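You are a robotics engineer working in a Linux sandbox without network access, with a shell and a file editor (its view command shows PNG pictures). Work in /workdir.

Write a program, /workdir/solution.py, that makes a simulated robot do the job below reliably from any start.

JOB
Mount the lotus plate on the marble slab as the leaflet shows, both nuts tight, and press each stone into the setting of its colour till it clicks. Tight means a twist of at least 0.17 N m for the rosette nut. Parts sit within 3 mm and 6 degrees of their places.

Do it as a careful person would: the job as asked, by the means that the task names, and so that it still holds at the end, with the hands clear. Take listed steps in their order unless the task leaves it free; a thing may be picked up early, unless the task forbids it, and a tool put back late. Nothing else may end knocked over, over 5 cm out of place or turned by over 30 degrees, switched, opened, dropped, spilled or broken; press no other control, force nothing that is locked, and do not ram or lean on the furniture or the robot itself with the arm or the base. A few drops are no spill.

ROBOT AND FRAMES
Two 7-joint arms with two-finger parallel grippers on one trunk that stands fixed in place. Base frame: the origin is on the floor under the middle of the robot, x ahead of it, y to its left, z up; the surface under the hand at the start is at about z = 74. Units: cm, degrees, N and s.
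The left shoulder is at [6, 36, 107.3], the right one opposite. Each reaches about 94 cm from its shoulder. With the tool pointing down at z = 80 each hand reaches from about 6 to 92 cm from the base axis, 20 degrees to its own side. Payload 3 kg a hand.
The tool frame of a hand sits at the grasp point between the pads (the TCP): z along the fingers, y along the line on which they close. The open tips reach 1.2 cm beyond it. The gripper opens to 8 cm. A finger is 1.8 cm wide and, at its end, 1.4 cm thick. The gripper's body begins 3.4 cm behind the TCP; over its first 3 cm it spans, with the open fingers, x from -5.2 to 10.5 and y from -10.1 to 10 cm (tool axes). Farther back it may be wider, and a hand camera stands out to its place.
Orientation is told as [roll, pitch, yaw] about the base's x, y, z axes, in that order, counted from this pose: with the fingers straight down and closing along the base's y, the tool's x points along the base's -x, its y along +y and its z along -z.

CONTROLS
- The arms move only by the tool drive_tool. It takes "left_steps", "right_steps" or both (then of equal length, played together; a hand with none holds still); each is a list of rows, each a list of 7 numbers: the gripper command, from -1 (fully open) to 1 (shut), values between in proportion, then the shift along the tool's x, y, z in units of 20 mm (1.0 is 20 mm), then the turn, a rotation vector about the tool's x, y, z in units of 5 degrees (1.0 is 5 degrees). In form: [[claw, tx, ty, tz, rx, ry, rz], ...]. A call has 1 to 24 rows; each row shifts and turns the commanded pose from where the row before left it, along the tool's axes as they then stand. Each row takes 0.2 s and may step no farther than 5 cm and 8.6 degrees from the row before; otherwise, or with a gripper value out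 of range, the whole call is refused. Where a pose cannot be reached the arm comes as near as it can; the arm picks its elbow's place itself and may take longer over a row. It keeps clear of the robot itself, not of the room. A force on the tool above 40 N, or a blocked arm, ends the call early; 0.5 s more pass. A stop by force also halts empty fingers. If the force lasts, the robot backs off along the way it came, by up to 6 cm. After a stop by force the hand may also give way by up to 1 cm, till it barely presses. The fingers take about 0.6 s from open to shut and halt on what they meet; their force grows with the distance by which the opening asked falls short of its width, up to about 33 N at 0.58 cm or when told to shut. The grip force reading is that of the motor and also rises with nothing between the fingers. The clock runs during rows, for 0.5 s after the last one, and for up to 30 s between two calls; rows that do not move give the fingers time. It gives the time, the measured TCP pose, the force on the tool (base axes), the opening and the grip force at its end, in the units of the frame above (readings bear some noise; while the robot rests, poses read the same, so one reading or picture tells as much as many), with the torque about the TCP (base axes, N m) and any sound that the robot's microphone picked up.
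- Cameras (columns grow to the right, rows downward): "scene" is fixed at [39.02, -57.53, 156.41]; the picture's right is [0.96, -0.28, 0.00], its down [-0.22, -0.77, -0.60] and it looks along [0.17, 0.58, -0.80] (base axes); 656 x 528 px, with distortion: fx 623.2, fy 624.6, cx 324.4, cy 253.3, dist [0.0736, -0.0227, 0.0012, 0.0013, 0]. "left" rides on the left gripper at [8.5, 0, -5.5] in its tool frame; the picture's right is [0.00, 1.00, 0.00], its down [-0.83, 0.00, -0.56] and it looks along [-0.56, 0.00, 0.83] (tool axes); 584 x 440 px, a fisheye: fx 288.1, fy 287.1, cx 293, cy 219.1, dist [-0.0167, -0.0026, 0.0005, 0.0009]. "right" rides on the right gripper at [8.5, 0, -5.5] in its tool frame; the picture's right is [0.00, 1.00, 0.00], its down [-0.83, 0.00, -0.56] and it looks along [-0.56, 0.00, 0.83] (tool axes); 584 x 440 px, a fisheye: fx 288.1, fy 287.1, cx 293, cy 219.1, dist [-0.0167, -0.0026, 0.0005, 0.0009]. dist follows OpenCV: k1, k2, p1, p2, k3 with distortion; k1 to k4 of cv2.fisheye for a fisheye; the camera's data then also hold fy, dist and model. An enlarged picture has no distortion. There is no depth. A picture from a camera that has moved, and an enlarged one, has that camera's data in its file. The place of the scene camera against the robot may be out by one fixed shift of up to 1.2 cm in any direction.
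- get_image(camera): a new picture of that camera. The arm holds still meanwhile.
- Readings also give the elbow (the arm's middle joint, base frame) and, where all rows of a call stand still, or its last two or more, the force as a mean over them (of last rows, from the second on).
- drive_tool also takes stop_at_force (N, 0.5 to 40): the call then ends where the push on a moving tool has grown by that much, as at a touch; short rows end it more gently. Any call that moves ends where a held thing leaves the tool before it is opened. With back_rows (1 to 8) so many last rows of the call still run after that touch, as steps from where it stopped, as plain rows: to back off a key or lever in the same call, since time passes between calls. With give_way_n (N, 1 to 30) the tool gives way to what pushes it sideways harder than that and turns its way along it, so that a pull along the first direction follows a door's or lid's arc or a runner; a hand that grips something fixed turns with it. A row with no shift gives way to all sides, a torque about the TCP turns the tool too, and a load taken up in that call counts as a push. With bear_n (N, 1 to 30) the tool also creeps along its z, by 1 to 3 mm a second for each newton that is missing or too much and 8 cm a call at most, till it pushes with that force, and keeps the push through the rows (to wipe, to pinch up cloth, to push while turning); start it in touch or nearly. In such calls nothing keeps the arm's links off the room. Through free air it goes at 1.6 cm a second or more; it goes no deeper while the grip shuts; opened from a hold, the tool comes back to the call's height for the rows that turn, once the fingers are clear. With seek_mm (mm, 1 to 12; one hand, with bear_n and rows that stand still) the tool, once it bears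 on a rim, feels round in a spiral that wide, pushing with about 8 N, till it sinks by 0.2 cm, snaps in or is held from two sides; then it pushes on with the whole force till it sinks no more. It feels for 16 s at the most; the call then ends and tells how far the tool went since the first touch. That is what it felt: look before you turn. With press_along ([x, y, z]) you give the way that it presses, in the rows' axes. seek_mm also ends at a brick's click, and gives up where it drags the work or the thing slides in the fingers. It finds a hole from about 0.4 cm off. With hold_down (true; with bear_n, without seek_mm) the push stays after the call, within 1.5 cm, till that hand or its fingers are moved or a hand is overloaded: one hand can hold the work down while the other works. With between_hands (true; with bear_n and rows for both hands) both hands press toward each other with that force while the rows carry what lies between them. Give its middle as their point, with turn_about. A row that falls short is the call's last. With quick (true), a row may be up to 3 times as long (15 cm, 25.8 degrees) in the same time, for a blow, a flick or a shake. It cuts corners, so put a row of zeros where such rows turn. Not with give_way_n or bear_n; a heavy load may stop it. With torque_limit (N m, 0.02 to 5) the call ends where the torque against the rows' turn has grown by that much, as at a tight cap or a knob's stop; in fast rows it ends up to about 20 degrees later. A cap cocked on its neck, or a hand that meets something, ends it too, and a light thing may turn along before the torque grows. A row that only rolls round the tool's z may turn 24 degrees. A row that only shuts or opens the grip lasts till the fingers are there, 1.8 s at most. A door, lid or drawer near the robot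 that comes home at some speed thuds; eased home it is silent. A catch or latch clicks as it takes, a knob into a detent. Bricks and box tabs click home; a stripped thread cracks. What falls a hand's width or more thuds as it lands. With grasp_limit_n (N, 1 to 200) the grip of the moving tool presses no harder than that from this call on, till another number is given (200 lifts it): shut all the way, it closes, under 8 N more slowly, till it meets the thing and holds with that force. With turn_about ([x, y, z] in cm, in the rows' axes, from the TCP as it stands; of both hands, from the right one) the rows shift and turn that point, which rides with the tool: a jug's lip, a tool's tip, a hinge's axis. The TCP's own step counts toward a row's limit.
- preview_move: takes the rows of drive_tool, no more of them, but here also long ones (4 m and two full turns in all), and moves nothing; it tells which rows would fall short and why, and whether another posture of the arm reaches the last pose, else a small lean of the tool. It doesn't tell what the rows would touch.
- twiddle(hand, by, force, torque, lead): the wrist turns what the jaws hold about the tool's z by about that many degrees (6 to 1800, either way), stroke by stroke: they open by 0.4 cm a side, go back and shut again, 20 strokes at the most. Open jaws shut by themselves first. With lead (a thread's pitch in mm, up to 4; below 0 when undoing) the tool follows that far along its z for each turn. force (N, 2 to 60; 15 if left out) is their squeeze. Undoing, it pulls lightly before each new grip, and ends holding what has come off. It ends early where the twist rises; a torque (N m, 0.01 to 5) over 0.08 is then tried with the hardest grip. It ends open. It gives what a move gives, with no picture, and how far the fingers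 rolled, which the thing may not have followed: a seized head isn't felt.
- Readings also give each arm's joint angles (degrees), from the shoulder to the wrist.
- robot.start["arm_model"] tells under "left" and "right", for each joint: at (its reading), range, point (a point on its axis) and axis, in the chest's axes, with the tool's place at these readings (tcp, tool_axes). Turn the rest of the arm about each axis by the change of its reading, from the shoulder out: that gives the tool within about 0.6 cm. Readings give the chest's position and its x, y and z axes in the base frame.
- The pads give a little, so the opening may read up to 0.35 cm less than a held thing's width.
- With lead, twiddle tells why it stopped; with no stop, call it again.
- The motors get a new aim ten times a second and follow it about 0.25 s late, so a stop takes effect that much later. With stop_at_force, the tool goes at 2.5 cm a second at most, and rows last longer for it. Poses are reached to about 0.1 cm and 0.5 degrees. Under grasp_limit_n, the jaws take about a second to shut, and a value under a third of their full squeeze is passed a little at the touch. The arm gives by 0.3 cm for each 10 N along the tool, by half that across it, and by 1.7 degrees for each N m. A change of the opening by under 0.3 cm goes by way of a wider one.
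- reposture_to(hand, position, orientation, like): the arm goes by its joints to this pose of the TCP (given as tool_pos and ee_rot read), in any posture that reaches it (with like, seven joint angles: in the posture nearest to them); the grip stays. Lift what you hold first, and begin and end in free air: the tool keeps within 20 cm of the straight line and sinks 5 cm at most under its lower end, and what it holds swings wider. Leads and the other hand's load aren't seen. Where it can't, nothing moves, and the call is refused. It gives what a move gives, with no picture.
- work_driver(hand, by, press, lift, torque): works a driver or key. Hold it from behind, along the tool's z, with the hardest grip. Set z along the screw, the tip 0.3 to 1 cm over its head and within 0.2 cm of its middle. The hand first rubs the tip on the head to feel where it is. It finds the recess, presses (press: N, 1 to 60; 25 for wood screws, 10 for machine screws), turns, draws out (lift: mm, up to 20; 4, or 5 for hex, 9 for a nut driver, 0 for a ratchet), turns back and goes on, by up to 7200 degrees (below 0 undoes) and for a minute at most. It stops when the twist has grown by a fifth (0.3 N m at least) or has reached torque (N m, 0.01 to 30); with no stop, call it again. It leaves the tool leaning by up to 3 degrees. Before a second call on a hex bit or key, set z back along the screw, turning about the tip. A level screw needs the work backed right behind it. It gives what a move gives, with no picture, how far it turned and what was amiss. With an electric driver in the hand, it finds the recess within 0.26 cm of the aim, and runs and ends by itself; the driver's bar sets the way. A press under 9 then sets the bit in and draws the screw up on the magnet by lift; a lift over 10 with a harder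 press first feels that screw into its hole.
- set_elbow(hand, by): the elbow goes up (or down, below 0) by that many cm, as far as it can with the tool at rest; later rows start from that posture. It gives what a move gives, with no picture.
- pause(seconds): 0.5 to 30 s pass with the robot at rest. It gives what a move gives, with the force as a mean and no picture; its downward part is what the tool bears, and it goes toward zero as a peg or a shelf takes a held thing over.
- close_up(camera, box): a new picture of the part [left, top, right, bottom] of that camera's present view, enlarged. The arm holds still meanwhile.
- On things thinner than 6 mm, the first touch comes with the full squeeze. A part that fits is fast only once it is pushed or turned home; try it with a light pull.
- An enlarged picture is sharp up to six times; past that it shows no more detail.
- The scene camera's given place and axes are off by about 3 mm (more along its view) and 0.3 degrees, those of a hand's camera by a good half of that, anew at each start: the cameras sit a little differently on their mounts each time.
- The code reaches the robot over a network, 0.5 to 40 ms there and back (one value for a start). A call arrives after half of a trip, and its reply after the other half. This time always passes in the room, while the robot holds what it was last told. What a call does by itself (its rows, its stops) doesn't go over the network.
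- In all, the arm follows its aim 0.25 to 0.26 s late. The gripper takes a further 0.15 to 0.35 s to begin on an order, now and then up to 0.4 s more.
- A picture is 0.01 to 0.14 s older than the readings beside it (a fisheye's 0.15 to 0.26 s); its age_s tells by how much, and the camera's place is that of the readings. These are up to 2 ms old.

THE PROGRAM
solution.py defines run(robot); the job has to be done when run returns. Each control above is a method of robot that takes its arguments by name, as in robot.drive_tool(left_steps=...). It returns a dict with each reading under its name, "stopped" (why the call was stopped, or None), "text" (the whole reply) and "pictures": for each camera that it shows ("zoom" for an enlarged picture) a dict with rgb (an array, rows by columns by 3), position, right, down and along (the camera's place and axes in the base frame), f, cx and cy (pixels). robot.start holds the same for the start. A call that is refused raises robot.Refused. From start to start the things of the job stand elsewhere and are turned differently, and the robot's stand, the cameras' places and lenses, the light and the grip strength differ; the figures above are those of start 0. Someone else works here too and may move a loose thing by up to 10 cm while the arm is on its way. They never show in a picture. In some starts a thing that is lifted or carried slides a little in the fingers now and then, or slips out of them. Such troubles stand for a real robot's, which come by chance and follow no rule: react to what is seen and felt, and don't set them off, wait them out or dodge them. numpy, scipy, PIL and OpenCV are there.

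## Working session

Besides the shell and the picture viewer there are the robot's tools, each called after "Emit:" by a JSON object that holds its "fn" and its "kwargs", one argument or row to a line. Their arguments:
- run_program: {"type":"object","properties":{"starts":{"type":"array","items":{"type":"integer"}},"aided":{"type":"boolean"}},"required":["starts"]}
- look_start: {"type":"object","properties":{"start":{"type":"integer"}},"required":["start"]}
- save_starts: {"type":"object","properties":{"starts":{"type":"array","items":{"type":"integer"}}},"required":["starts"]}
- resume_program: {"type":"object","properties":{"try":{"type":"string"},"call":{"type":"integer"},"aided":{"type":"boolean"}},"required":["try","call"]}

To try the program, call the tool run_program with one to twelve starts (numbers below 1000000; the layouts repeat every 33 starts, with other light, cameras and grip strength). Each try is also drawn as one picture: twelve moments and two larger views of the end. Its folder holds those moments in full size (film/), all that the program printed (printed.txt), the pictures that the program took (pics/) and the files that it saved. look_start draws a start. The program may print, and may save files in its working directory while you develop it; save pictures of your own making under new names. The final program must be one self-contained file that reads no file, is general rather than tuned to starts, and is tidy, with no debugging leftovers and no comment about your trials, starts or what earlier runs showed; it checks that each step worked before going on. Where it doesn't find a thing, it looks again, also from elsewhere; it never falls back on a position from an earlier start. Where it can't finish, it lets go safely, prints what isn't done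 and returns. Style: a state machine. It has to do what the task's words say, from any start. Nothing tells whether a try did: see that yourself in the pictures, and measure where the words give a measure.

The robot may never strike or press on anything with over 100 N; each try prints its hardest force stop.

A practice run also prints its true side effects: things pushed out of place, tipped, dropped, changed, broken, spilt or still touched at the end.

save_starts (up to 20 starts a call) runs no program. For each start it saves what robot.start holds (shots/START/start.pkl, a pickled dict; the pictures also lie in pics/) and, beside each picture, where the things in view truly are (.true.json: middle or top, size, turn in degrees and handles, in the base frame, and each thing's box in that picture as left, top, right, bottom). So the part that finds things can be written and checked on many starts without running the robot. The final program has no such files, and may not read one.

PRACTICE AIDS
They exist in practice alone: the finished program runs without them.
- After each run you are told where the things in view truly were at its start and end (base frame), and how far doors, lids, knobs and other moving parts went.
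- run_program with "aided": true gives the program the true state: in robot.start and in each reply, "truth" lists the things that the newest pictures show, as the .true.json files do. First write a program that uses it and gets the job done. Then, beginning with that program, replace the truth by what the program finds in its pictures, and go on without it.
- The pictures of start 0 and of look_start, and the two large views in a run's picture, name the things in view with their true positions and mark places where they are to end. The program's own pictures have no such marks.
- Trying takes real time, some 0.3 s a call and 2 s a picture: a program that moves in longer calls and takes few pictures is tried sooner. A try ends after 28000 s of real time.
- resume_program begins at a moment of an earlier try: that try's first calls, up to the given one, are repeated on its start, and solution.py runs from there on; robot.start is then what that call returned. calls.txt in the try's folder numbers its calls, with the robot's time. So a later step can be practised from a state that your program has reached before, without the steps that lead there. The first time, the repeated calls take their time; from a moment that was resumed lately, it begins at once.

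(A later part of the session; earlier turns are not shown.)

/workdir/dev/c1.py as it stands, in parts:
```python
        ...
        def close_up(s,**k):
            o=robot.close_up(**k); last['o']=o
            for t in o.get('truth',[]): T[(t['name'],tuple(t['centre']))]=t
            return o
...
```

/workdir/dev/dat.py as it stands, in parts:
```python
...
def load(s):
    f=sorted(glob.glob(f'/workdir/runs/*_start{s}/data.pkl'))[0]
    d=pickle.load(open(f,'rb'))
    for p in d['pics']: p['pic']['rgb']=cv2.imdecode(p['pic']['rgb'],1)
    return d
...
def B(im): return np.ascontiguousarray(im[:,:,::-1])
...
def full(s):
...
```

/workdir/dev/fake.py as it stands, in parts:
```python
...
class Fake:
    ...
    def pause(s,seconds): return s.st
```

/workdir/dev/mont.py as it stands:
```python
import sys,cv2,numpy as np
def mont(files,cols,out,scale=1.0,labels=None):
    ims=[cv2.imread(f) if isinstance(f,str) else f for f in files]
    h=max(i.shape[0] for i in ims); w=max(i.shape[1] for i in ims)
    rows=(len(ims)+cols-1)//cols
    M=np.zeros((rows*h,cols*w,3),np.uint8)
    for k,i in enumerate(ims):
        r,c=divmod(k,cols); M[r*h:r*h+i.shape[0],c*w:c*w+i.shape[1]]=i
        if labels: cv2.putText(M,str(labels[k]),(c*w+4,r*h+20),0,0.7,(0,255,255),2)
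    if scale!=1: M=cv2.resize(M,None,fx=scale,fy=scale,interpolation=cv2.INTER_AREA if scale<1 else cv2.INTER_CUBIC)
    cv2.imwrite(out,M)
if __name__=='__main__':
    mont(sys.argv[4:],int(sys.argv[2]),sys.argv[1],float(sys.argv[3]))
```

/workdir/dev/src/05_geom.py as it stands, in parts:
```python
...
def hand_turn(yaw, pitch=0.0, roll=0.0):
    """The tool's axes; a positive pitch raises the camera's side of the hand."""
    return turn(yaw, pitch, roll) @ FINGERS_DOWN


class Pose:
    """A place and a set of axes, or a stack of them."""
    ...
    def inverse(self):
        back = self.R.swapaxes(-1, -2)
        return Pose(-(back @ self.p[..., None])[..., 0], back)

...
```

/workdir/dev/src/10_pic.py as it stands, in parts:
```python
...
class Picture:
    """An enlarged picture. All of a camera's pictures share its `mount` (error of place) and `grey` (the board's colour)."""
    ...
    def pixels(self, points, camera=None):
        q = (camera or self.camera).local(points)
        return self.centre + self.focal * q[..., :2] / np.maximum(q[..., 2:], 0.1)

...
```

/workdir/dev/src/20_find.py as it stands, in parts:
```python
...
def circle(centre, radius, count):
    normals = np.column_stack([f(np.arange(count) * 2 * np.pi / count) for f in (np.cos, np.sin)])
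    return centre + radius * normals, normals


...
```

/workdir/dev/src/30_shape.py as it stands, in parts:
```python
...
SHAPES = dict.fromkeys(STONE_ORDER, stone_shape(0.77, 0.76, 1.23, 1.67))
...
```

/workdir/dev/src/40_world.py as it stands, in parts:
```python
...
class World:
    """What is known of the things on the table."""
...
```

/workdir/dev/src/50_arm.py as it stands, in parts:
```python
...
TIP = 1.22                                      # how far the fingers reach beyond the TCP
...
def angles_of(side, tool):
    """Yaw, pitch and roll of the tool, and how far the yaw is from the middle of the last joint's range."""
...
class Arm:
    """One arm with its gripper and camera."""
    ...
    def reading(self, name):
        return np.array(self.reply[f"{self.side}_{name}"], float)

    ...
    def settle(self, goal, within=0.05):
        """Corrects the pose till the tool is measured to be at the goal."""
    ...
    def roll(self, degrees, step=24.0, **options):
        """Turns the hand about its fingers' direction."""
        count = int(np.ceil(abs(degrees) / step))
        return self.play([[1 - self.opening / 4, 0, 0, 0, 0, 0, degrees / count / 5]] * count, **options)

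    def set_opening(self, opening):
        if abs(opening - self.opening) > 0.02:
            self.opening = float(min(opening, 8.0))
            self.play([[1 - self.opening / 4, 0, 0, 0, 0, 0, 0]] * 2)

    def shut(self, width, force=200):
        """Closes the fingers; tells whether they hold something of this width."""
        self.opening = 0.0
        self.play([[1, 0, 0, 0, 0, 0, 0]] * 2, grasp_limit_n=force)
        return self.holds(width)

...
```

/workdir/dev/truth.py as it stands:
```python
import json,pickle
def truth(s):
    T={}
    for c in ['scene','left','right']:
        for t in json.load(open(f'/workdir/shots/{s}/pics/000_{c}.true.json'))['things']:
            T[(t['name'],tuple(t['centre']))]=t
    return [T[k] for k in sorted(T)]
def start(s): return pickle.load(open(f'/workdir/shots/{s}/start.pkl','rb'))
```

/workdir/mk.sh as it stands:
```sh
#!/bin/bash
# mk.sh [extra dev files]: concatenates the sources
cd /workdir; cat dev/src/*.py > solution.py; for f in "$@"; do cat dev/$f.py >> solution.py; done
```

```bash
cd /workdir; tail -3 runs/016_start12/calls.txt; grep close_up runs/016_start12/calls.txt | awk '$2>100 && ($2<900 || ($2>1440 && $2<1830)){printf "%s:%s ",$1,$2}'; echo; ls runs/016_start12/pics/*zoom.png | sed 's/.*\///; s/_zoom.png//' | sort -n | awk '{printf "%s ",$1}' | cut -c1-900
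```

```text
2348 2163.5 s close_up
2349 2165.0 s preview_move
2350 2169.1 s drive_tool
60:102.0 64:107.2 68:112.0 72:114.1 77:121.2 85:131.6 94:141.1 98:143.2 102:146.5 106:149.5 111:157.1 123:174.2 125:175.4 391:476.1 395:478.3 399:481.3 403:483.7 408:492.0 420:507.0 422:508.4 546:667.1 550:669.9 556:678.4 560:680.7 565:687.4 574:696.0 578:698.1 580:699.4 594:713.9 598:718.1 602:721.2 607:727.8 616:736.9 620:739.1 622:740.4 644:779.0 648:784.1 652:788.8 656:794.2 660:796.7 665:803.3 674:814.4 676:815.7 689:828.3 693:832.2 697:837.9 702:847.5 712:862.9 717:870.8 723:886.9 732:897.0 736:899.9 1747:1464.8 1751:1468.6 1755:1471.2 1761:1485.1 1772:1495.5 1776:1499.1 1780:1501.2 1782:1502.4 1802:1539.9 1806:1542.5 1810:1546.3 1815:1554.0 1827:1564.8 1831:1567.8 1833:1569.1 1855:1600.7 1860:1608.3 1864:1614.0 1869:1620.2 1879:1630.8 1883:1633.1 1887:1635.4 1889:1636.7 1903:1655.7 1907:1658.8 1911:1661.3 1916:1667.6 1927:1679.4 1931:1683.6 1933:1684.8 1954:1716.4 1958:1722.4 1962:1726.3 1967:1735.5 1980:1747.7 1984:1751.9 1986:1753.1 2003:1788.4 2007:1791.0 2011:1793.2 2016:1799.3 2026:1809.3 2030:1813.7 2034:1817.2 2038:1820.7 2042:1824.2 2046:1827.8 
006 011 015 024 028 033 038 043 049 054 061 066 071 076 080 085 091 100 110 115 119 123 129 143 145 430 434 438 442 447 460 462 591 595 601 605 610 620 624 626 640 644 648 653 663 667 669 692 696 700 704 708 713 723 725 738 742 746 751 762 767 773 783 787 791 795 799 803 807 811 815 819 823 827 831 835 839 843 847 851 855 859 863 867 872 876 880 884 888 892 896 900 904 908 912 916 920 924 928 932 936 940 944 948 952 956 960 964 969 973 977 981 985 989 993 997 1001 1005 1009 1013 1017 1021 1025 1029 1033 1037 1041 1045 1049 1053 1057 1061 1065 1069 1074 1078 1082 1086 1090 1094 1098 1102 1106 1110 1114 1118 1122 1126 1130 1134 1138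 1142 1146 1150 1154 1158 1162 1166 1170 1175 1179 1183 1187 1191 1195 1199 1203 1207 1211 1215 1219 1223 1227 1231 1235 1239 1243 1247 1251 1255 1259 1263 1267 1271 1275 1279 1284 1288 1292 1296 1300 1304 1308 1312 1316 1320 1324 1328 1332 1336 1340 1344 1348 1
```

```bash
cd /workdir; cat > dev/rp.py <<'E'
from dat import *
import json,re
class Run:
    def __init__(s,d):
        s.d=d if d.startswith('/') else '/workdir/runs/'+d
        calls=[(int(a[0]),float(a[1])) for a in map(str.split,open(s.d+'/calls.txt')) if a[3]=='close_up']
        files=sorted(glob.glob(s.d+'/pics/*_zoom.png'),key=lambda f:int(f.split('/')[-1].split('_')[0]))
        s.files={c:f for (c,t),f in zip(calls,files)}; s.time=dict(calls)
    def data(s,c):
        f=s.files[c]; j=json.load(open(f[:-3]+'json')); j['rgb']=cv2.imread(f)[:,:,::-1].copy(); return j
    def between(s,a,b): return [c for c,t in s.time.items() if a<=t<=b]
E
cat > dev/h1.py <<'E'
from rp import *
r=Run('016_start12')
eye=Pose([8.5,0,-5.5],np.column_stack([[0,1,0],[-.8267,0,-.5627],[-.5627,0,.8267]]))
C=[(123,'nut',[0,0,.86],0,'l'),(420,'nut',[0,0,.86],0,'l'),(574,'red',[0,0,1.43],0,'r'),(616,'teal',[-.02,0,1.15],-6,'r'),(674,'black',[0,0,1.15],0,'r'),(732,'white',[-.72,0,1.17],30,'r'),(1772,'yellow',[-.02,0,1.15],-6,'r'),(1827,'green',[-.02,0,1.15],-6,'r'),(1879,'pink',[-.05,0,1.26],-18,'r'),(1927,'orange',[0,0,1.15],0,'r'),(1980,'purple',[-.02,0,1.15],-6,'r'),(2026,'blue',[0,0,1.15],0,'r')]
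M={'l':np.array([-0.09, -0.01,  0.08,  0.  ,  0.17,  0.09]),'r':np.array([ 0.22, -0.05, -0.17, -0.04,  0.06,  0.11])}
if __name__=='__main__':
  ims=[]
  for c,k,p,lean,side in C:
    pic=S.Picture(r.data(c),M[side],np.full(3,85.))
    tool=pic.told@eye.inverse()
    pose=tool@Pose(p,S.hand_turn(0,lean).T)
    im=B(pic.rgb).copy(); sh=S.SHAPES[k]
    for h,rad,_ in sh.profile:
        px=pic.pixels(pose(np.array([[*xy,h-sh.height/2] for xy in S.circle((0,0),max(rad,.01),48)[0]])))
        cv2.polylines(im,[np.int32(px*16)],True,(255,0,255),1,cv2.LINE_AA,4)
    ims.append(im[92:492,92:492]); print(c,k,S.angles_of('right',tool)[0])
  mont(ims,4,'../view/a.png',1,[f'{c[0]} {c[1]}' for c in C])
E
cd dev; python3 h1.py
```

```text
123 nut [60.02 -0.11  0.13]
420 nut [53.72 -0.13  0.01]
574 red [-0.45 -0.12  0.24]
616 teal [39.39 -5.98  0.17]
674 black [69.67 -0.19 -0.41]
732 white [159.15  29.99  -0.11]
1772 yellow [39.25 -6.06  0.05]
1827 green [29.43 -6.09 -0.24]
1879 pink [-40.59 -18.02  -0.19]
1927 orange [39.19 -0.45  0.26]
1980 purple [-40.24  -6.12   0.07]
2026 blue [39.38 -0.45 -0.21]
```

View /workdir/view/a.png

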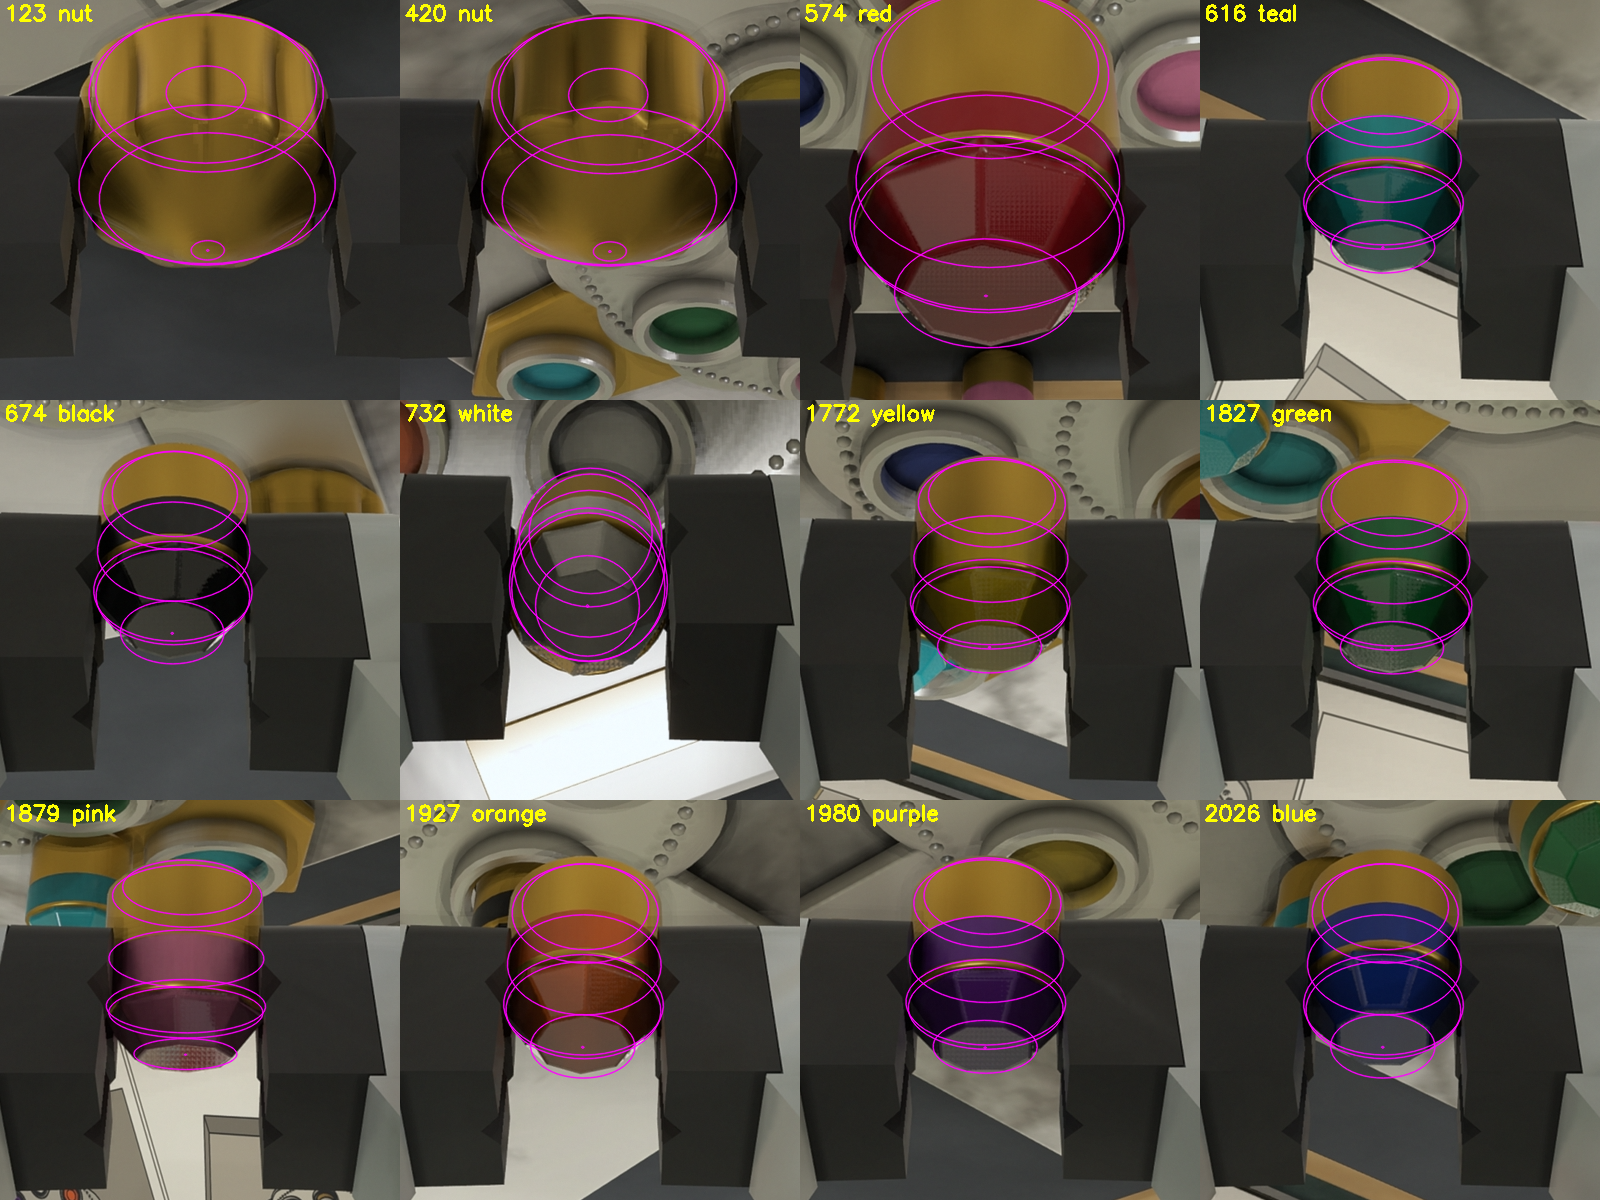

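```bash
cd /workdir; awk '$2>268 && $2<290' runs/016_start12/calls.txt | tr '\n' ';'; echo; awk '$2>608 && $2<626' runs/016_start12/calls.txt | tr '\n' ';'; echo; ls runs; for r in runs/008* runs/009* runs/010* runs/011* runs/012*; do echo $r; grep -n -i -m8 "twiddle" $r/solution.py | cut -c1-200; done; cat dev/tr2.py | head -30
```

```text
184 269.4 s drive_tool;185 271.0 s drive_tool;186 273.5 s drive_tool;187 274.2 s drive_tool;188 274.9 s drive_tool;189 276.4 s drive_tool;190 279.0 s drive_tool;191 280.4 s drive_tool;192 281.4 s pause;193 282.4 s pause;194 283.4 s pause;195 284.4 s pause;196 285.9 s drive_tool;197 286.6 s drive_tool;198 288.0 s drive_tool;199 288.7 s drive_tool;200 289.7 s pause;
488 608.6 s drive_tool;489 611.1 s drive_tool;490 611.8 s drive_tool;491 612.5 s drive_tool;492 613.2 s drive_tool;493 614.8 s drive_tool;494 615.8 s drive_tool;495 617.1 s drive_tool;496 618.1 s pause;497 619.1 s pause;498 620.1 s pause;499 621.1 s pause;500 622.5 s drive_tool;501 623.4 s drive_tool;502 624.1 s drive_tool;503 625.2 s drive_tool;504 625.9 s drive_tool;
003_start0
004_start0
005_start12
006_start12
007_start12
008_start12
009_start12
010_start12
011_start8
012_start33
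012_start41
013_start33
013_start41
014_start35
014_start37
014_start38
014_start39
014_start42
014_start44
014_start48
014_start49
014_start50
014_start58
014_start60
014_start62
015_start66
015_start70
015_start71
015_start72
015_start73
015_start76
015_start77
015_start82
015_start87
015_start89
015_start97
015_start98
016_start12
runs/008_start12
94:        b.last=robot.twiddle(hand=h,by=720 if k<2 else 1800,force=15,torque=0.22,lead=1.0); show(b.last,h,'twiddle')
runs/009_start12
runs/010_start12
runs/011_start8
runs/012_start33
runs/012_start41
from truth import *
import numpy as np,glob,pickle
def alltruth(s):
    T={(t['name'],tuple(t['centre'])):t for t in truth(s)}
    for q in(s+33,s+66):
        for f in glob.glob(f'/workdir/runs/*_start{q}/data.pkl')[:1]:
            have={k[0] for k in T}
            for t in pickle.load(open(f,'rb'))['truth']:
                if t['name'] not in have: T[(t['name'],tuple(t['centre']))]=t
    return list(T.values())
if __name__=='__main__':
  for s in range(33):
    T=alltruth(s); g=lambda n:[t for t in T if n in t['name']]
    if not g('work board'): print(s,'?'); continue
    b=g('work board')[0]['centre']; l=g('leaflet'); o=[]
    for t in T:
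        if 'stone' in t['name'] or 'nut' in t['name']:
            r=np.array(t['centre'][:2])-b[:2]
            if abs(r[1])>29.5 or r[0]>15: o.append(f"{t['name'][:4]}({r[0]:.1f},{r[1]:.1f},{t['tilt']})")
    print(s,b[:2],[(round(x['centre'][0]-b[0]-9.6,1),round(x['centre'][1]-b[1],1),x['yaw']) for x in l],*o)
  for s in (0,2,4,5,6):
    T=alltruth(s); b=[t for t in T if 'work board' in t['name']][0]['centre']
    print([(t['name'],np.round(np.array(t['centre'])-[b[0],b[1],0],1).tolist(),t['size'],t['yaw']) for t in T if 'basket' in t['name'] or 'folded' in t['name']])
```

```bash
cd /workdir; sed -n 78,110p runs/008_start12/solution.py | cut -c1-220; grep -n -i -A3 "twiddle" runs/008_start12/printed.txt | cut -c1-420 | head -40; echo; tail -42 runs/009_start12/printed.txt | cut -c1-160
```

```text
    for i in range(n+1):
        q,Q=b.pose(h)
        if np.linalg.norm(q-p)<tol: break
        b.drive(h,b.rows(h,p,R))
    print('exact',np.array(p),b.pose(h)[0]-p,i)
def run(robot):
    b=B(robot); h='left'; b.g[h]=0
    N=np.array([52.8,7.3,75.2+0.3+1.2])
    b.gap(h,3.8); b.move(h,N+[0,0,6],down(0)); exact(b,h,N+[0,0,2],down(0),0.1);b.move(h,N,down(0),step=0.5,stop_at_force=5); exact(b,h,N,down(0))
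    show(b.drive(h,[[1,0,0,0,0,0,0]]),h,'grip'); b.g[h]=1
    b.move(h,N+[0,0,5],down(0)); shot(b,h,b.pose(h)[0]-[0,0,0.7],2.5,'nutheld')
    S=np.array([66,8.8,78.9+1.5+0.25])
    b.move(h,S+[0,0,1],down(0));exact(b,h,S,down(0)); shot(b,h,b.pose(h)[0]-[0,0,1.5],2.5,'nutabove')
    show(b.move(h,S-[0,0,2],down(0),step=0.1,stop_at_force=3),h,'touch')
    shot(b,h,b.pose(h)[0]-[0,0,1.5],2.5,'nuttouch')
    for k in range(4):
        b.last=robot.twiddle(hand=h,by=720 if k<2 else 1800,force=15,torque=0.22,lead=1.0); show(b.last,h,'twiddle')
        shot(b,h,b.pose(h)[0]-[0,0,1.5],2.5,'nt%d'%k)
        b.last=robot.get_image(camera=h); print(tr(b,'rosette nut'))
        if b.last['stopped']: break
12:twiddle t 87.9 [65.94, 8.81, 80.15] [-0.3, -0.6, -180.0] F [-0.9, -0.2, -0.1] M [-0.02, 0.01, 0.01] gap 4.0 0.0 | None | ['fingers rolled: 720.0', 'strokes: 5'] ['fingers rolled', 'strokes']
13-[([66.0, 8.8, 79.2], -43.0, 0), ([47.0, 5.7, 74.9], 109.0, 0)]
14:twiddle t 141.2 [66.02, 8.82, 80.0] [0.0, -0.5, 179.6] F [-0.3, -0.8, -0.8] M [0.01, 0.0, -0.02] gap 3.93 0.0 | None | ['fingers rolled: 720.0', 'strokes: 5'] ['fingers rolled', 'strokes']
15-[([66.0, 8.8, 78.9], -51.0, 0), ([47.0, 5.7, 74.9], 109.0, 0)]
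16:twiddle t 204.9 [65.92, 8.75, 79.81] [-0.4, -0.6, 119.8] F [0.2, -0.6, 0.1] M [0.01, -0.02, 0.0] gap 3.8 0.1 | None | ['fingers rolled: 960.0', 'strokes: 6'] ['fingers rolled', 'strokes']
17-[([65.9, 8.8, 78.7], 68.0, 0), ([47.0, 5.7, 74.9], 109.0, 0)]
18:twiddle t 241.0 [65.9, 8.79, 79.8] [0.1, 0.5, -69.1] F [0.7, -0.2, 0.4] M [0.01, -0.01, -0.05] gap 3.83 0.1 | the twist at the wrist rose to the torque asked for | ['fingers rolled: 184.0', 'strokes: 4', 'stopped: the twist at the wrist rose to the torque asked for'] ['fingers rolled', 'strokes']
19-[([65.9, 8.8, 78.7], 62.0, 0), ([47.0, 5.7, 74.9], 109.0, 0)]

push -0.45 t 350.2 [62.96, 3.18, 79.77] [-0.1, -0.3, 44.9] F [-9.4, -7.6, 22.9] M [-0.05, 0.12, 0.01] gap 1.48 39.4 | None | [] []
push -0.46 t 351.5 [62.98, 3.19, 79.76] [-0.1, -0.3, 44.9] F [-9.5, -6.8, 25.9] M [-0.01, 0.12, 0.01] gap 1.48 38.9 | None | [] []
push -0.47 t 352.8 [62.99, 3.2, 79.75] [-0.1, -0.3, 44.9] F [-10.9, -9.0, 26.7] M [-0.01, 0.12, 0.04] gap 1.48 39.0 | None | [] []
push -0.49 t 354.1 [63.02, 3.26, 79.73] [-0.2, -0.1, 44.9] F [-12.4, -10.5, 29.4] M [0.03, 0.17, -0.01] gap 1.44 39.3 | None | [] []
push -0.49 t 355.4 [63.02, 3.27, 79.73] [-0.3, -0.1, 44.9] F [-10.4, -8.7, 30.8] M [0.0, 0.18, 0.01] gap 1.44 39.2 | None | [] []
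gap 2.1 2.13 0.0 None 357.4
move right [62.86  3.17 85.42] -> [62.64  3.2  83.91] err [-0.22  0.03 -1.51] [-0.28  0.28 -0.1 ] None F [-0.6, -0.4, -0.1] gap 2.13 t 359.1
[([63.0, 3.2, 78.7], -133.0, 0)]
gap 2.7 2.72 0.0 None 361.2
move right [ 64.4 -15.1  83.2] -> [ 64.61 -14.83  83.2 ] err [0.21 0.27 0.  ] [ 0.07 -0.07  0.2 ] None F [0.1, 0.1, -0.6] gap 2.72 t 363.6
exact [ 64.4 -15.1  79.2] [-0.11 -0.02  0.03] 2
move right [ 64.4 -15.1  77.2] -> [ 64.51 -15.04  77.12] err [ 0.11  0.06 -0.08] [ 0.   0.  -0.3] None F [-0.3, 1.0, 0.2] gap 2.72 t 367.5
exact [ 64.4 -15.1  77.2] [-0.04  0.01 -0.05] 1
grip t 369.1 [64.36, -15.09, 77.14] [0.0, 0.0, 45.2] F [-0.2, 0.4, -0.2] M [0.01, 0.02, 0.0] gap 1.46 38.8 | None | [] []
move right [ 64.4 -15.1  85.2] -> [ 64.47 -15.29  85.28] err [ 0.07 -0.19  0.08] [0.07 0.07 0.2 ] None F [0.6, 0.1, -0.7] gap 1.46 t 370.2
move right [69.1  -3.03 83.34] -> [69.19 -2.94 83.29] err [ 0.09  0.09 -0.05] [-0.5  -0.07 -0.3 ] None F [0.7, -0.6, 0.7] gap 1.46 t 371.6
exact [69.1  -3.03 80.34] [-0.03 -0.03  0.  ] 4
push 0.10 t 376.5 [69.06, -3.04, 80.24] [0.2, -0.5, 45.0] F [-0.2, -0.3, 0.6] M [0.0, -0.01, 0.0] gap 1.46 38.9 | None | [] []
push 0.01 t 377.8 [69.07, -3.04, 80.15] [0.2, -0.5, 45.0] F [-0.9, 0.2, -0.1] M [0.01, -0.02, -0.02] gap 1.46 39.7 | None | [] []
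push -0.09 t 379.1 [69.06, -3.09, 80.05] [0.2, -0.7, 45.0] F [3.0, 1.1, 1.3] M [-0.02, -0.03, -0.01] gap 1.46 39.2 | None | [] []
push -0.27 t 380.4 [69.13, -3.07, 79.87] [0.2, -0.6, 45.0] F [2.0, 1.7, 0.9] M [-0.02, -0.07, 0.0] gap 1.46 39.1 | None | [] []
push -0.30 t 381.7 [69.12, -3.07, 79.84] [0.1, -0.7, 45.0] F [3.6, 1.3, 1.3] M [0.03, -0.06, -0.02] gap 1.46 38.9 | None | [] []
push -0.38 t 383.1 [69.19, -3.04, 79.76] [0.2, -0.7, 45.1] F [5.7, 3.5, -0.4] M [0.03, 0.0, -0.01] gap 1.46 38.7 | None | ['heard: snap'] ['heard']
push -0.38 t 384.4 [69.19, -3.04, 79.76] [0.2, -0.7, 45.0] F [3.2, 1.5, 1.1] M [0.01, -0.01, -0.04] gap 1.46 39.6 | None | [] []
push -0.38 t 385.7 [69.19, -3.04, 79.76] [0.2, -0.6, 45.0] F [2.5, 1.7, 1.3] M [-0.04, 0.08, 0.01] gap 1.46 39.1 | None | [] []
push -0.38 t 387.0 [69.19, -3.04, 79.76] [0.2, -0.6, 45.0] F [1.6, 0.9, 5.8] M [0.02, 0.09, 0.03] gap 1.46 38.7 | None | [] []
push -0.38 t 388.3 [69.19, -3.04, 79.76] [0.3, -0.7, 45.0] F [-0.3, -0.5, 8.4] M [-0.02, 0.04, -0.01] gap 1.46 38.8 | None | [] []
push -0.38 t 389.6 [69.19, -3.04, 79.76] [0.3, -0.7, 45.0] F [0.1, 0.0, 8.6] M [0.02, 0.13, -0.01] gap 1.46 38.7 | None | [] []
push -0.38 t 390.9 [69.19, -3.04, 79.76] [0.2, -0.7, 45.0] F [-1.4, -1.2, 10.8] M [-0.01, 0.09, -0.07] gap 1.46 39.0 | None | [] []
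push -0.38 t 392.2 [69.2, -3.03, 79.76] [0.2, -0.7, 45.0] F [-1.5, -2.7, 14.2] M [0.0, 0.12, -0.04] gap 1.46 39.3 | None | [] []
push -0.39 t 393.6 [69.2, -3.03, 79.75] [0.2, -0.7, 45.0] F [-3.8, -2.1, 16.0] M [-0.04, 0.09, 0.01] gap 1.46 38.6 | None | [] []
push -0.39 t 394.9 [69.21, -3.02, 79.75] [0.1, -0.7, 45.0] F [-4.4, -3.1, 18.0] M [-0.04, 0.11, 0.0] gap 1.46 38.5 | None | [] []
push -0.40 t 396.2 [69.21, -3.02, 79.74] [0.1, -0.8, 45.0] F [-5.0, -3.3, 20.2] M [-0.05, 0.14, 0.04] gap 1.46 38.8 | None | [] []
push -0.40 t 397.5 [69.22, -3.02, 79.74] [0.1, -0.8, 45.0] F [-7.6, -3.0, 22.2] M [-0.07, 0.04, -0.05] gap 1.46 38.3 | None | [] []
push -0.40 t 398.8 [69.22, -3.01, 79.74] [0.0, -1.0, 45.0] F [-4.1, -3.7, 23.5] M [-0.06, 0.03, 0.04] gap 1.46 38.9 | None | [] []
push -0.40 t 400.1 [69.23, -3.01, 79.74] [0.0, -1.0, 45.0] F [-6.3, -3.5, 25.2] M [-0.05, 0.08, 0.01] gap 1.46 39.1 | None | [] []
push -0.40 t 401.4 [69.23, -3.01, 79.74] [0.0, -1.1, 45.0] F [-5.9, -3.9, 26.6] M [-0.02, 0.09, 0.0] gap 1.46 38.9 | None | [] []
push -0.40 t 402.8 [69.24, -3.0, 79.74] [0.0, -1.1, 45.0] F [-8.4, -4.6, 28.9] M [-0.07, 0.08, 0.02] gap 1.46 39.0 | None | [] []
push -0.40 t 404.1 [69.24, -3.0, 79.74] [0.0, -1.1, 45.0] F [-9.5, -4.7, 29.2] M [-0.04, 0.07, -0.05] gap 1.46 38.7 | None | [] []
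gap 2.1 2.07 0.0 None 406.0
move right [69.1  -3.03 85.34] -> [69.06 -3.1  83.78] err [-0.04 -0.07 -1.56] [-0.42  0.57 -0.  ] None F [0.0, 0.0, 0.5] gap 2.07 t 406.9
[([69.3, -3.0, 78.7], 98.0, 0)]
```

```bash
cd /workdir; cat > dev/exp_nut.py <<'E'

np.set_printoptions(suppress=True, linewidth=200)
def run(robot):
    w=World(); a=Arm(robot,'left',w); a.opening=3.3
    def nut():
        r=robot.close_up(camera='left',box=[240,260,340,360])
        return [(t['centre'],t['yaw']) for t in r['truth'] if 'nut' in t['name'] and t['centre'][2]>78]
    print(a.pose.p,nut())
    if angles_of('left',a.pose)[1]<0: a.roll(-144)
    a.settle(Pose([a.pose.p[0],a.pose.p[1],77.4+0.6+TIP],a.pose.R))
    a.shut(2.45); y0=angles_of('left',a.pose)[0][0]; print(a.pose.p,nut(),a.reading('grasp_force'))
    for i in range(34):
        a.roll(2); m=[]
        for _ in range(6):
            a.reply=robot.pause(seconds=0.5); m.append(-a.reading('moment')@a.pose.axis)
        print(round(y0-angles_of('left',a.pose)[0][0],1),round(np.mean(m),3),round(np.std(m),3),a.gap,a.reading('ft_force'),nut()[0][1])
    a.set_opening(3.3); print(nut())
E
./mk.sh exp_nut
```

```text
(no output)
```

Emit:
{"fn": "resume_program", "kwargs": {
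  "try": "runs/016_start12",
  "call": 191,
  "aided": true
}}

```text
start 12: the program ran to its end; ended at 522 s after 284 calls; force stops 0; side effects: plaque plate is still touched; picture: runs/017_start12/film.png
truly, at the start (base frame, cm): marble slab middle [66.0, 0.0, 77.0], turned -90.0 degrees; lotus plate middle [70.5, 22.8, 76.0], turned 0.0 degrees; rosette nut middle [52.8, 7.3, 76.1], turned -42.0 degrees; rosette nut middle [47.0, 5.7, 74.9], turned 109.0 degrees; white stone middle [82.0, -3.3, 76.0], turned 15.0 degrees; purple stone middle [78.3, -8.1, 76.0], turned 22.0 degrees; orange stone middle [55.3, -19.9, 76.0], turned -133.0 degrees; teal stone middle [74.9, -21.4, 76.0], turned -138.0 degrees; pink stone middle [81.4, 0.1, 76.0], turned -56.0 degrees; green stone middle [80.0, -14.4, 76.0], turned 153.0 degrees; black stone middle [77.0, -27.3, 76.0], turned 20.0 degrees; red stone middle [47.8, -7.0, 75.4], turned 92.0 degrees; blue stone middle [64.4, -15.1, 76.0], turned 96.0 degrees; yellow stone middle [81.3, -24.0, 76.0], turned 97.0 degrees; grey work board middle [67.0, 0.0, 74.6], turned -90.0 degrees; blue work t-shirt middle [64.9, 44.1, 79.0]
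truly, at the end (base frame, cm): marble slab middle [66.0, -0.1, 77.0], turned -90.0 degrees; lotus plate middle [67.7, 0.0, 78.2], turned -90.0 degrees; rosette nut middle [52.8, 7.3, 76.1], turned -42.0 degrees; rosette nut middle [66.0, 8.7, 78.7], turned 83.0 degrees; white stone middle [82.0, -3.3, 76.0], turned 15.0 degrees; purple stone middle [78.3, -8.1, 76.0], turned 22.0 degrees; orange stone middle [55.3, -19.9, 76.0], turned -133.0 degrees; teal stone middle [74.9, -21.4, 76.0], turned -138.0 degrees; pink stone middle [81.4, 0.1, 76.0], turned -56.0 degrees; black stone middle [77.0, -27.3, 76.0], turned 20.0 degrees; red stone middle [47.8, -7.0, 75.4], turned 92.0 degrees; blue stone middle [64.4, -15.1, 76.0], turned 96.0 degrees; yellow stone middle [81.3, -24.0, 76.0], turned 97.0 degrees; grey work board middle [67.0, 0.0, 74.6], turned -90.0 degrees; plaque leaflet middle [95.0, -3.9, 87.3], turned -92.0 degrees; blue work t-shirt middle [64.9, 44.1, 79.0]
[65.99  8.81 79.68] [([66.0, 8.8, 78.7], 150.0)]
[65.96  8.82 79.06] [([66.0, 8.8, 78.7], 150.0)] 38.9
1.7 0.027 0.015 2.42 [-4.7  3.3  9. ] 149.0
4.0 -0.003 0.023 2.42 [1.1 2.  6.4] 146.0
5.8 0.04 0.03 2.42 [0.9 2.  5.5] 144.0
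8.0 -0.005 0.017 2.42 [1.3 2.5 4.5] 142.0
9.9 0.058 0.017 2.42 [0.6 2.  4.9] 140.0
11.6 0.067 0.026 2.42 [0.2 1.3 4.1] 139.0
13.8 0.05 0.028 2.42 [-1.4  1.2  4.2] 136.0
15.9 0.046 0.017 2.42 [-0.8  1.   3.8] 134.0
17.9 0.014 0.016 2.42 [0.5 2.7 4. ] 132.0
19.9 0.093 0.035 2.42 [-0.1  2.2  5.3] 130.0
21.7 0.097 0.025 2.42 [-1.2  2.1  6.6] 128.0
23.8 0.101 0.027 2.42 [-2.1  1.9  7. ] 126.0
25.8 -0.01 0.012 2.42 [-2.6  2.4  6.3] 124.0
28.0 -0.004 0.027 2.42 [-0.7  0.8  6.3] 122.0
29.9 0.01 0.016 2.42 [-2.   1.   6.5] 120.0
31.8 -0.007 0.029 2.42 [3.1 0.2 3.9] 118.0
33.9 0.013 0.019 2.42 [0.1 2.6 6.2] 116.0
35.9 0.006 0.022 2.42 [-1.2  0.9  5.9] 114.0
38.0 0.025 0.023 2.42 [-1.3  1.7  6.1] 112.0
39.8 0.004 0.019 2.42 [-1.7  1.2  4.6] 110.0
41.9 -0.009 0.022 2.42 [-0.3 -0.4  4. ] 108.0
43.7 0.003 0.021 2.42 [ 3.4 -0.7  2.6] 106.0
45.8 0.02 0.016 2.42 [-1.4  0.8  6.1] 104.0
47.8 0.031 0.017 2.42 [ 3.  -0.3  4.2] 102.0
50.1 -0.007 0.014 2.42 [-1.2  0.6  4.5] 100.0
51.9 -0.004 0.017 2.42 [ 0.3 -1.4  2. ] 98.0
53.7 0.024 0.028 2.42 [ 0.3 -0.4  3.2] 96.0
55.9 0.004 0.027 2.42 [ 0.2 -1.5  3.3] 94.0
57.9 0.001 0.031 2.42 [1.9 0.1 4.9] 92.0
59.8 0.006 0.019 2.42 [0.4 0.4 5.5] 90.0
62.1 0.005 0.029 2.42 [-0.7  0.8  5.9] 88.0
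63.6 0.003 0.031 2.42 [-2.   2.   6.9] 87.0
65.7 0.018 0.039 2.42 [0.  1.3 5.3] 85.0
67.6 0.035 0.033 2.42 [0.8 1.5 5.8] 83.0
[([66.0, 8.7, 78.7], 83.0)]
```

```bash
cd /workdir; cat > dev/exp_nut.py <<'E'

np.set_printoptions(suppress=True, linewidth=200)
def run(robot):
    w=World(); a=Arm(robot,'left',w); a.opening=3.3
    def nut():
        r=robot.close_up(camera='left',box=[240,260,340,360])
        return [(t['centre'],t['yaw']) for t in r['truth'] if 'nut' in t['name'] and t['centre'][2]>78]
    print(a.pose.p,nut(),angles_of('left',a.pose))
    a.roll(angles_of('left',a.pose)[1]-110)
    a.settle(Pose([66.0,8.76,77.4+0.8+TIP],a.pose.R))
    print(a.reading('ft_force'))
    a.shut(2.45); y0=angles_of('left',a.pose)[0][0]; print(a.pose.p,nut(),a.reading('grasp_force'),a.reading('ft_force'))
    for i in range(44):
        a.roll(3); m=[]
        for _ in range(4):
            a.reply=robot.pause(seconds=0.5); m.append(-a.reading('moment')@a.pose.axis)
        print(round(y0-angles_of('left',a.pose)[0][0],1),round(np.mean(m),3),round(np.std(m),3),a.gap,a.reading('ft_force'),nut()[0][1])
    a.set_opening(3.3); print(nut())
E
./mk.sh exp_nut
```

```text
(no output)
```

Emit:
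{"fn": "resume_program", "kwargs": {
  "try": "runs/017_start12",
  "call": 284,
  "aided": true
}}

```text
start 12: the program ran to its end; ended at 578 s after 276 calls; force stops 1, the hardest at 40 N; side effects: none; picture: runs/018_start12/film.png
truly, at the start (base frame, cm): marble slab middle [66.0, 0.0, 77.0], turned -90.0 degrees; lotus plate middle [70.5, 22.8, 76.0], turned 0.0 degrees; rosette nut middle [52.8, 7.3, 76.1], turned -42.0 degrees; rosette nut middle [47.0, 5.7, 74.9], turned 109.0 degrees; white stone middle [82.0, -3.3, 76.0], turned 15.0 degrees; purple stone middle [78.3, -8.1, 76.0], turned 22.0 degrees; orange stone middle [55.3, -19.9, 76.0], turned -133.0 degrees; teal stone middle [74.9, -21.4, 76.0], turned -138.0 degrees; pink stone middle [81.4, 0.1, 76.0], turned -56.0 degrees; green stone middle [80.0, -14.4, 76.0], turned 153.0 degrees; black stone middle [77.0, -27.3, 76.0], turned 20.0 degrees; red stone middle [47.8, -7.0, 75.4], turned 92.0 degrees; blue stone middle [64.4, -15.1, 76.0], turned 96.0 degrees; yellow stone middle [81.3, -24.0, 76.0], turned 97.0 degrees; grey work board middle [67.0, 0.0, 74.6], turned -90.0 degrees; blue work t-shirt middle [64.9, 44.1, 79.0]
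truly, at the end (base frame, cm): marble slab middle [66.0, -0.1, 77.0], turned -90.0 degrees; lotus plate middle [67.8, -0.2, 78.2], turned -90.0 degrees; rosette nut middle [52.8, 7.3, 76.1], turned -42.0 degrees; rosette nut middle [66.0, 8.7, 78.7], turned 26.0 degrees; white stone middle [82.0, -3.3, 76.0], turned 15.0 degrees; purple stone middle [78.3, -8.1, 76.0], turned 22.0 degrees; orange stone middle [55.3, -19.9, 76.0], turned -133.0 degrees; pink stone middle [81.4, 0.1, 76.0], turned -56.0 degrees; black stone middle [77.0, -27.3, 76.0], turned 20.0 degrees; red stone middle [47.8, -7.0, 75.4], turned 92.0 degrees; blue stone middle [64.4, -15.1, 76.0], turned 96.0 degrees; yellow stone middle [81.3, -24.0, 76.0], turned 97.0 degrees; grey work board middle [67.0, 0.0, 74.6], turned -90.0 degrees; plaque leaflet middle [95.0, -3.9, 87.3], turned -92.0 degrees; blue work t-shirt middle [64.9, 44.1, 79.0]; washing basket middle [73.5, 44.4, 77.0], turned -90.0 degrees
[65.99  8.77 79.06] [([66.0, 8.7, 78.7], 128.0)] (array([-33.9,  -0.1,   0.6]), np.float64(35.51372486086157))
[-0.3 -0.5 -0.2]
[65.98  8.74 79.45] [([66.0, 8.8, 78.7], 151.0)] 39.2 [ 0.7  2.1 -0.8]
3.0 -0.01 0.019 2.47 [-2.6  2.7  0.3] 148.0
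5.8 -0.028 0.018 2.47 [-3.1  3.8  3.2] 145.0
9.0 -0.012 0.013 2.47 [ 0.   0.4 -0.3] 142.0
11.9 -0.005 0.021 2.47 [0.1 0.  0.7] 139.0
15.1 -0.022 0.011 2.47 [ 0.8 -0.4  0.8] 136.0
18.0 -0.027 0.008 2.44 [-0.3  0.8 -0.2] 133.0
21.1 -0.033 0.018 2.44 [0.1 0.1 0.1] 130.0
23.9 -0.027 0.023 2.44 [ 0.2  0.9 -0.2] 128.0
27.1 -0.01 0.023 2.44 [ 1.  -0.2  0.5] 125.0
29.9 -0.017 0.013 2.44 [-0.1  0.2  0.6] 122.0
33.1 -0.023 0.019 2.44 [ 0.4  0.5 -0.9] 119.0
35.8 -0.015 0.017 2.44 [ 0.5  0.1 -0.1] 116.0
38.8 -0.005 0.015 2.44 [-1.2  2.2  1. ] 114.0
42.0 -0.03 0.012 2.42 [0.  2.5 0.5] 114.0
45.0 -0.025 0.009 2.41 [ 0.5 -0.2  0.1] 111.0
47.9 -0.003 0.016 2.41 [2.2 0.2 0.4] 109.0
50.8 -0.018 0.023 2.41 [ 0.1 -0.3  0. ] 106.0
54.0 -0.004 0.026 2.41 [ 0.4 -0.5 -0.3] 103.0
56.8 -0.007 0.018 2.41 [ 2.6 -2.2  0.5] 100.0
60.0 -0.012 0.013 2.41 [-0.2  0.6  0.5] 97.0
63.1 -0.005 0.023 2.41 [-0.3 -0.4  0. ] 94.0
65.9 -0.04 0.024 2.41 [ 0.2 -0.6  0. ] 92.0
69.1 -0.018 0.024 2.41 [ 1.3 -0.9  0.2] 88.0
72.0 -0.015 0.005 2.41 [ 2.5 -2.8 -0.4] 86.0
74.9 -0.03 0.014 2.41 [ 2.2 -3.8 -0.2] 83.0
77.9 -0.005 0.005 2.41 [ 1.9 -3.1  0.6] 80.0
81.1 -0.017 0.02 2.41 [ 0.5  1.2 -0.6] 77.0
83.9 0.003 0.013 2.41 [ 0.5  0.3 -0.8] 74.0
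86.8 -0.027 0.011 2.41 [-0.2  0.   0.3] 71.0
90.0 -0.012 0.018 2.41 [ 0.4 -0.2  0.4] 68.0
92.9 -0.017 0.021 2.41 [ 0.3 -0.4  0.1] 65.0
95.9 -0.025 0.023 2.41 [-0.6 -0.2  0.7] 62.0
98.8 -0.018 0.016 2.41 [-0.4  1.1  0.1] 59.0
101.8 0.005 0.032 2.41 [ 0.1 -0.4  0.1] 56.0
104.9 -0.003 0.008 2.41 [ 0.7  0.4 -0.4] 53.0
108.1 -0.015 0.02 2.41 [ 1.   0.  -0.7] 50.0
111.1 -0.008 0.023 2.41 [ 0.   0.1 -0.3] 47.0
113.8 -0.003 0.008 2.41 [0. 0. 0.] 44.0
116.9 0.0 0.007 2.41 [-0.6  1.  -0.5] 41.0
119.9 -0.0 0.019 2.41 [-0.2  1.2 -0.4] 38.0
122.7 -0.01 0.016 2.41 [-0.6 -0.9 -0.1] 35.0
125.7 0.02 0.012 2.41 [-0.8  0.1  0. ] 32.0
129.0 -0.025 0.027 2.41 [ 0.3  0.7 -0.4] 29.0
132.1 0.017 0.011 2.41 [-0.4  0.6  3.4] 26.0
[([66.0, 8.7, 78.7], 26.0)]
```

```bash
cd /workdir; cat > dev/exp_nut.py <<'E'

np.set_printoptions(suppress=True, linewidth=200)
def run(robot):
    w=World(); a=Arm(robot,'left',w); a.opening=0
    def nut():
        r=robot.close_up(camera='left',box=[240,260,340,360])
        return [(t['centre'],t['yaw']) for t in r['truth'] if 'nut' in t['name'] and t['centre'][2]>78]
    y0=angles_of('left',a.pose)[0][0]; print(y0,a.pose.p,nut(),a.reading('grasp_force'),a.reading('ft_force'))
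    for i in range(30):
        a.roll(3); m=[]
        for _ in range(3):
            a.reply=robot.pause(seconds=0.5); m.append(-a.reading('moment')@a.pose.axis)
        print(round(y0-angles_of('left',a.pose)[0][0],1),round(np.mean(m),3),round(np.std(m),3),a.gap,a.reading('ft_force'),a.pose.p,nut()[0][1])
    a.set_opening(3.3); print(nut())
E
./mk.sh exp_nut
```

```text
(no output)
```

Emit:
{"fn": "resume_program", "kwargs": {
  "try": "runs/016_start12",
  "call": 198,
  "aided": true
}}

```text
start 12: the program ran to its end; ended at 404 s after 154 calls; force stops 0; side effects: none; picture: runs/019_start12/film.png
truly, at the start (base frame, cm): marble slab middle [66.0, 0.0, 77.0], turned -90.0 degrees; lotus plate middle [70.5, 22.8, 76.0], turned 0.0 degrees; rosette nut middle [52.8, 7.3, 76.1], turned -42.0 degrees; rosette nut middle [47.0, 5.7, 74.9], turned 109.0 degrees; white stone middle [82.0, -3.3, 76.0], turned 15.0 degrees; purple stone middle [78.3, -8.1, 76.0], turned 22.0 degrees; orange stone middle [55.3, -19.9, 76.0], turned -133.0 degrees; teal stone middle [74.9, -21.4, 76.0], turned -138.0 degrees; pink stone middle [81.4, 0.1, 76.0], turned -56.0 degrees; green stone middle [80.0, -14.4, 76.0], turned 153.0 degrees; black stone middle [77.0, -27.3, 76.0], turned 20.0 degrees; red stone middle [47.8, -7.0, 75.4], turned 92.0 degrees; blue stone middle [64.4, -15.1, 76.0], turned 96.0 degrees; yellow stone middle [81.3, -24.0, 76.0], turned 97.0 degrees; grey work board middle [67.0, 0.0, 74.6], turned -90.0 degrees; blue work t-shirt middle [64.9, 44.1, 79.0]
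truly, at the end (base frame, cm): marble slab middle [66.1, 0.1, 77.0], turned -90.0 degrees; lotus plate middle [67.9, 0.2, 78.2], turned -91.0 degrees; rosette nut middle [52.8, 7.4, 76.1], turned -42.0 degrees; rosette nut middle [66.1, 8.9, 78.7], turned 63.0 degrees; white stone middle [82.0, -3.2, 76.0], turned 15.0 degrees; purple stone middle [78.3, -8.0, 76.0], turned 22.0 degrees; orange stone middle [55.3, -19.8, 76.0], turned -133.0 degrees; pink stone middle [81.4, 0.2, 76.0], turned -56.0 degrees; black stone middle [77.0, -27.2, 76.0], turned 20.0 degrees; red stone middle [47.8, -7.0, 75.4], turned 92.0 degrees; blue stone middle [64.4, -15.0, 76.0], turned 96.0 degrees; yellow stone middle [81.3, -23.9, 76.0], turned 97.0 degrees; grey work board middle [67.0, 0.1, 74.6], turned -90.0 degrees; plaque leaflet middle [95.0, -3.9, 87.3], turned -92.0 degrees; blue work t-shirt middle [64.9, 44.1, 79.0]; washing basket middle [73.5, 44.4, 77.0], turned -90.0 degrees
-44.0 [66.07  8.77 79.4 ] [([66.0, 8.8, 78.7], 151.0)] 38.9 [-0.2 -1.1  0. ]
2.8 -0.017 0.005 2.41 [ 0.1 -0.7  0.2] [66.07  8.77 79.4 ] 149.0
5.9 -0.03 0.014 2.41 [-0.4  0.2  0.7] [66.06  8.76 79.4 ] 146.0
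8.7 0.003 0.009 2.41 [ 0.  -0.2  0.5] [66.06  8.76 79.4 ] 143.0
11.8 -0.017 0.026 2.41 [-0.7 -1.1  0.5] [66.05  8.75 79.4 ] 140.0
14.9 0.003 0.029 2.41 [-2.6 -1.8  0.3] [66.05  8.75 79.4 ] 137.0
18.2 0.009 0.014 2.41 [-0.7 -3.3  0.1] [66.05  8.75 79.39] 134.0
21.0 -0.007 0.029 2.41 [-0.3 -1.   0.3] [66.05  8.75 79.39] 132.0
23.8 -0.01 0.0 2.41 [ 2.1 -3.3  0.8] [66.04  8.75 79.39] 129.0
27.1 -0.003 0.01 2.41 [ 1.8 -2.7 -0.4] [66.03  8.76 79.39] 126.0
29.9 -0.007 0.01 2.41 [ 1.9 -2.   0.1] [66.02  8.76 79.39] 123.0
32.9 -0.01 0.014 2.41 [-2.9 -0.4  1.1] [66.02  8.75 79.36] 120.0
36.0 -0.003 0.005 2.41 [-4.  -0.9  0.3] [66.02  8.75 79.36] 117.0
39.0 0.007 0.01 2.41 [-2.7 -1.2  0.3] [66.02  8.75 79.36] 114.0
42.1 0.01 0.0 2.41 [-2.2 -0.6  0.8] [66.02  8.75 79.35] 111.0
44.9 -0.007 0.013 2.41 [-3.9 -0.8  0.5] [66.02  8.75 79.35] 108.0
47.8 -0.017 0.02 2.41 [-3.2 -1.3  1.5] [66.03  8.76 79.35] 105.0
51.1 -0.013 0.029 2.41 [-3.  -1.7  1.1] [66.03  8.76 79.35] 102.0
54.1 -0.017 0.009 2.41 [-2.8 -1.2  0.8] [66.03  8.76 79.35] 99.0
57.1 -0.014 0.005 2.41 [-2.1 -2.2  0.9] [66.03  8.76 79.35] 96.0
59.9 0.01 0.022 2.41 [-3.3 -0.9  0.8] [66.03  8.77 79.35] 93.0
63.1 -0.0 0.014 2.41 [-2.9 -2.4  1.1] [66.04  8.77 79.35] 90.0
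65.9 0.013 0.026 2.41 [-3.  -1.4  1. ] [66.04  8.77 79.35] 87.0
69.0 0.003 0.012 2.41 [-2.7 -0.8  0.3] [66.04  8.78 79.35] 84.0
72.2 -0.027 0.009 2.41 [-3.5 -1.2  1.3] [66.04  8.78 79.35] 81.0
74.9 0.01 0.008 2.41 [-2.3 -1.3  0.7] [66.04  8.79 79.35] 78.0
77.8 -0.007 0.012 2.41 [-2.5 -0.9  0.3] [66.07  8.81 79.36] 75.0
81.0 -0.0 0.016 2.41 [-3.7 -1.1  0.4] [66.07  8.81 79.36] 72.0
83.9 -0.01 0.008 2.41 [-0.2 -0.4 -0.6] [66.06  8.81 79.36] 69.0
87.1 -0.013 0.026 2.41 [-2.5 -1.2 -0.5] [66.06  8.82 79.36] 66.0
90.1 0.007 0.017 2.41 [-3.2 -0.7  0.4] [66.07  8.83 79.36] 63.0
[([66.1, 8.9, 78.7], 63.0)]
```

```bash
cd /workdir; tail -1 runs/019_start12/calls.txt; cat > dev/exp_nut.py <<'E'

np.set_printoptions(suppress=True, linewidth=200)
def run(robot):
    w=World(); a=Arm(robot,'left',w); a.opening=0; a.set_opening(3.3)
    def nut():
        r=robot.close_up(camera='left',box=[240,260,340,360])
        return [(t['centre'],t['yaw']) for t in r['truth'] if 'nut' in t['name'] and t['centre'][2]>78]
    a.roll(angles_of('left',a.pose)[1]-100)
    a.settle(Pose([66.06,8.85,77.4+0.75+TIP],a.pose.R))
    a.shut(2.45)
    y0=angles_of('left',a.pose)[0][0]; print(y0,a.pose.p,nut(),a.reading('grasp_force'),a.reading('ft_force'))
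    hot=0
    for i in range(70):
        a.roll(2 if hot else 5); m=[]
        for _ in range(6 if hot else 2):
            a.reply=robot.pause(seconds=0.5); m.append(-a.reading('moment')@a.pose.axis)
        if hot or np.mean(m)>0.04:
            hot+=1
            print(round(y0-angles_of('left',a.pose)[0][0],1),round(np.mean(m),3),round(np.std(m),3),a.gap,a.reading('ft_force'),a.pose.p[2],nut()[0][1])
        if hot>36: break
    a.set_opening(3.3); print(nut())
E
./mk.sh exp_nut
```

```text
352 404.4 s close_up
```

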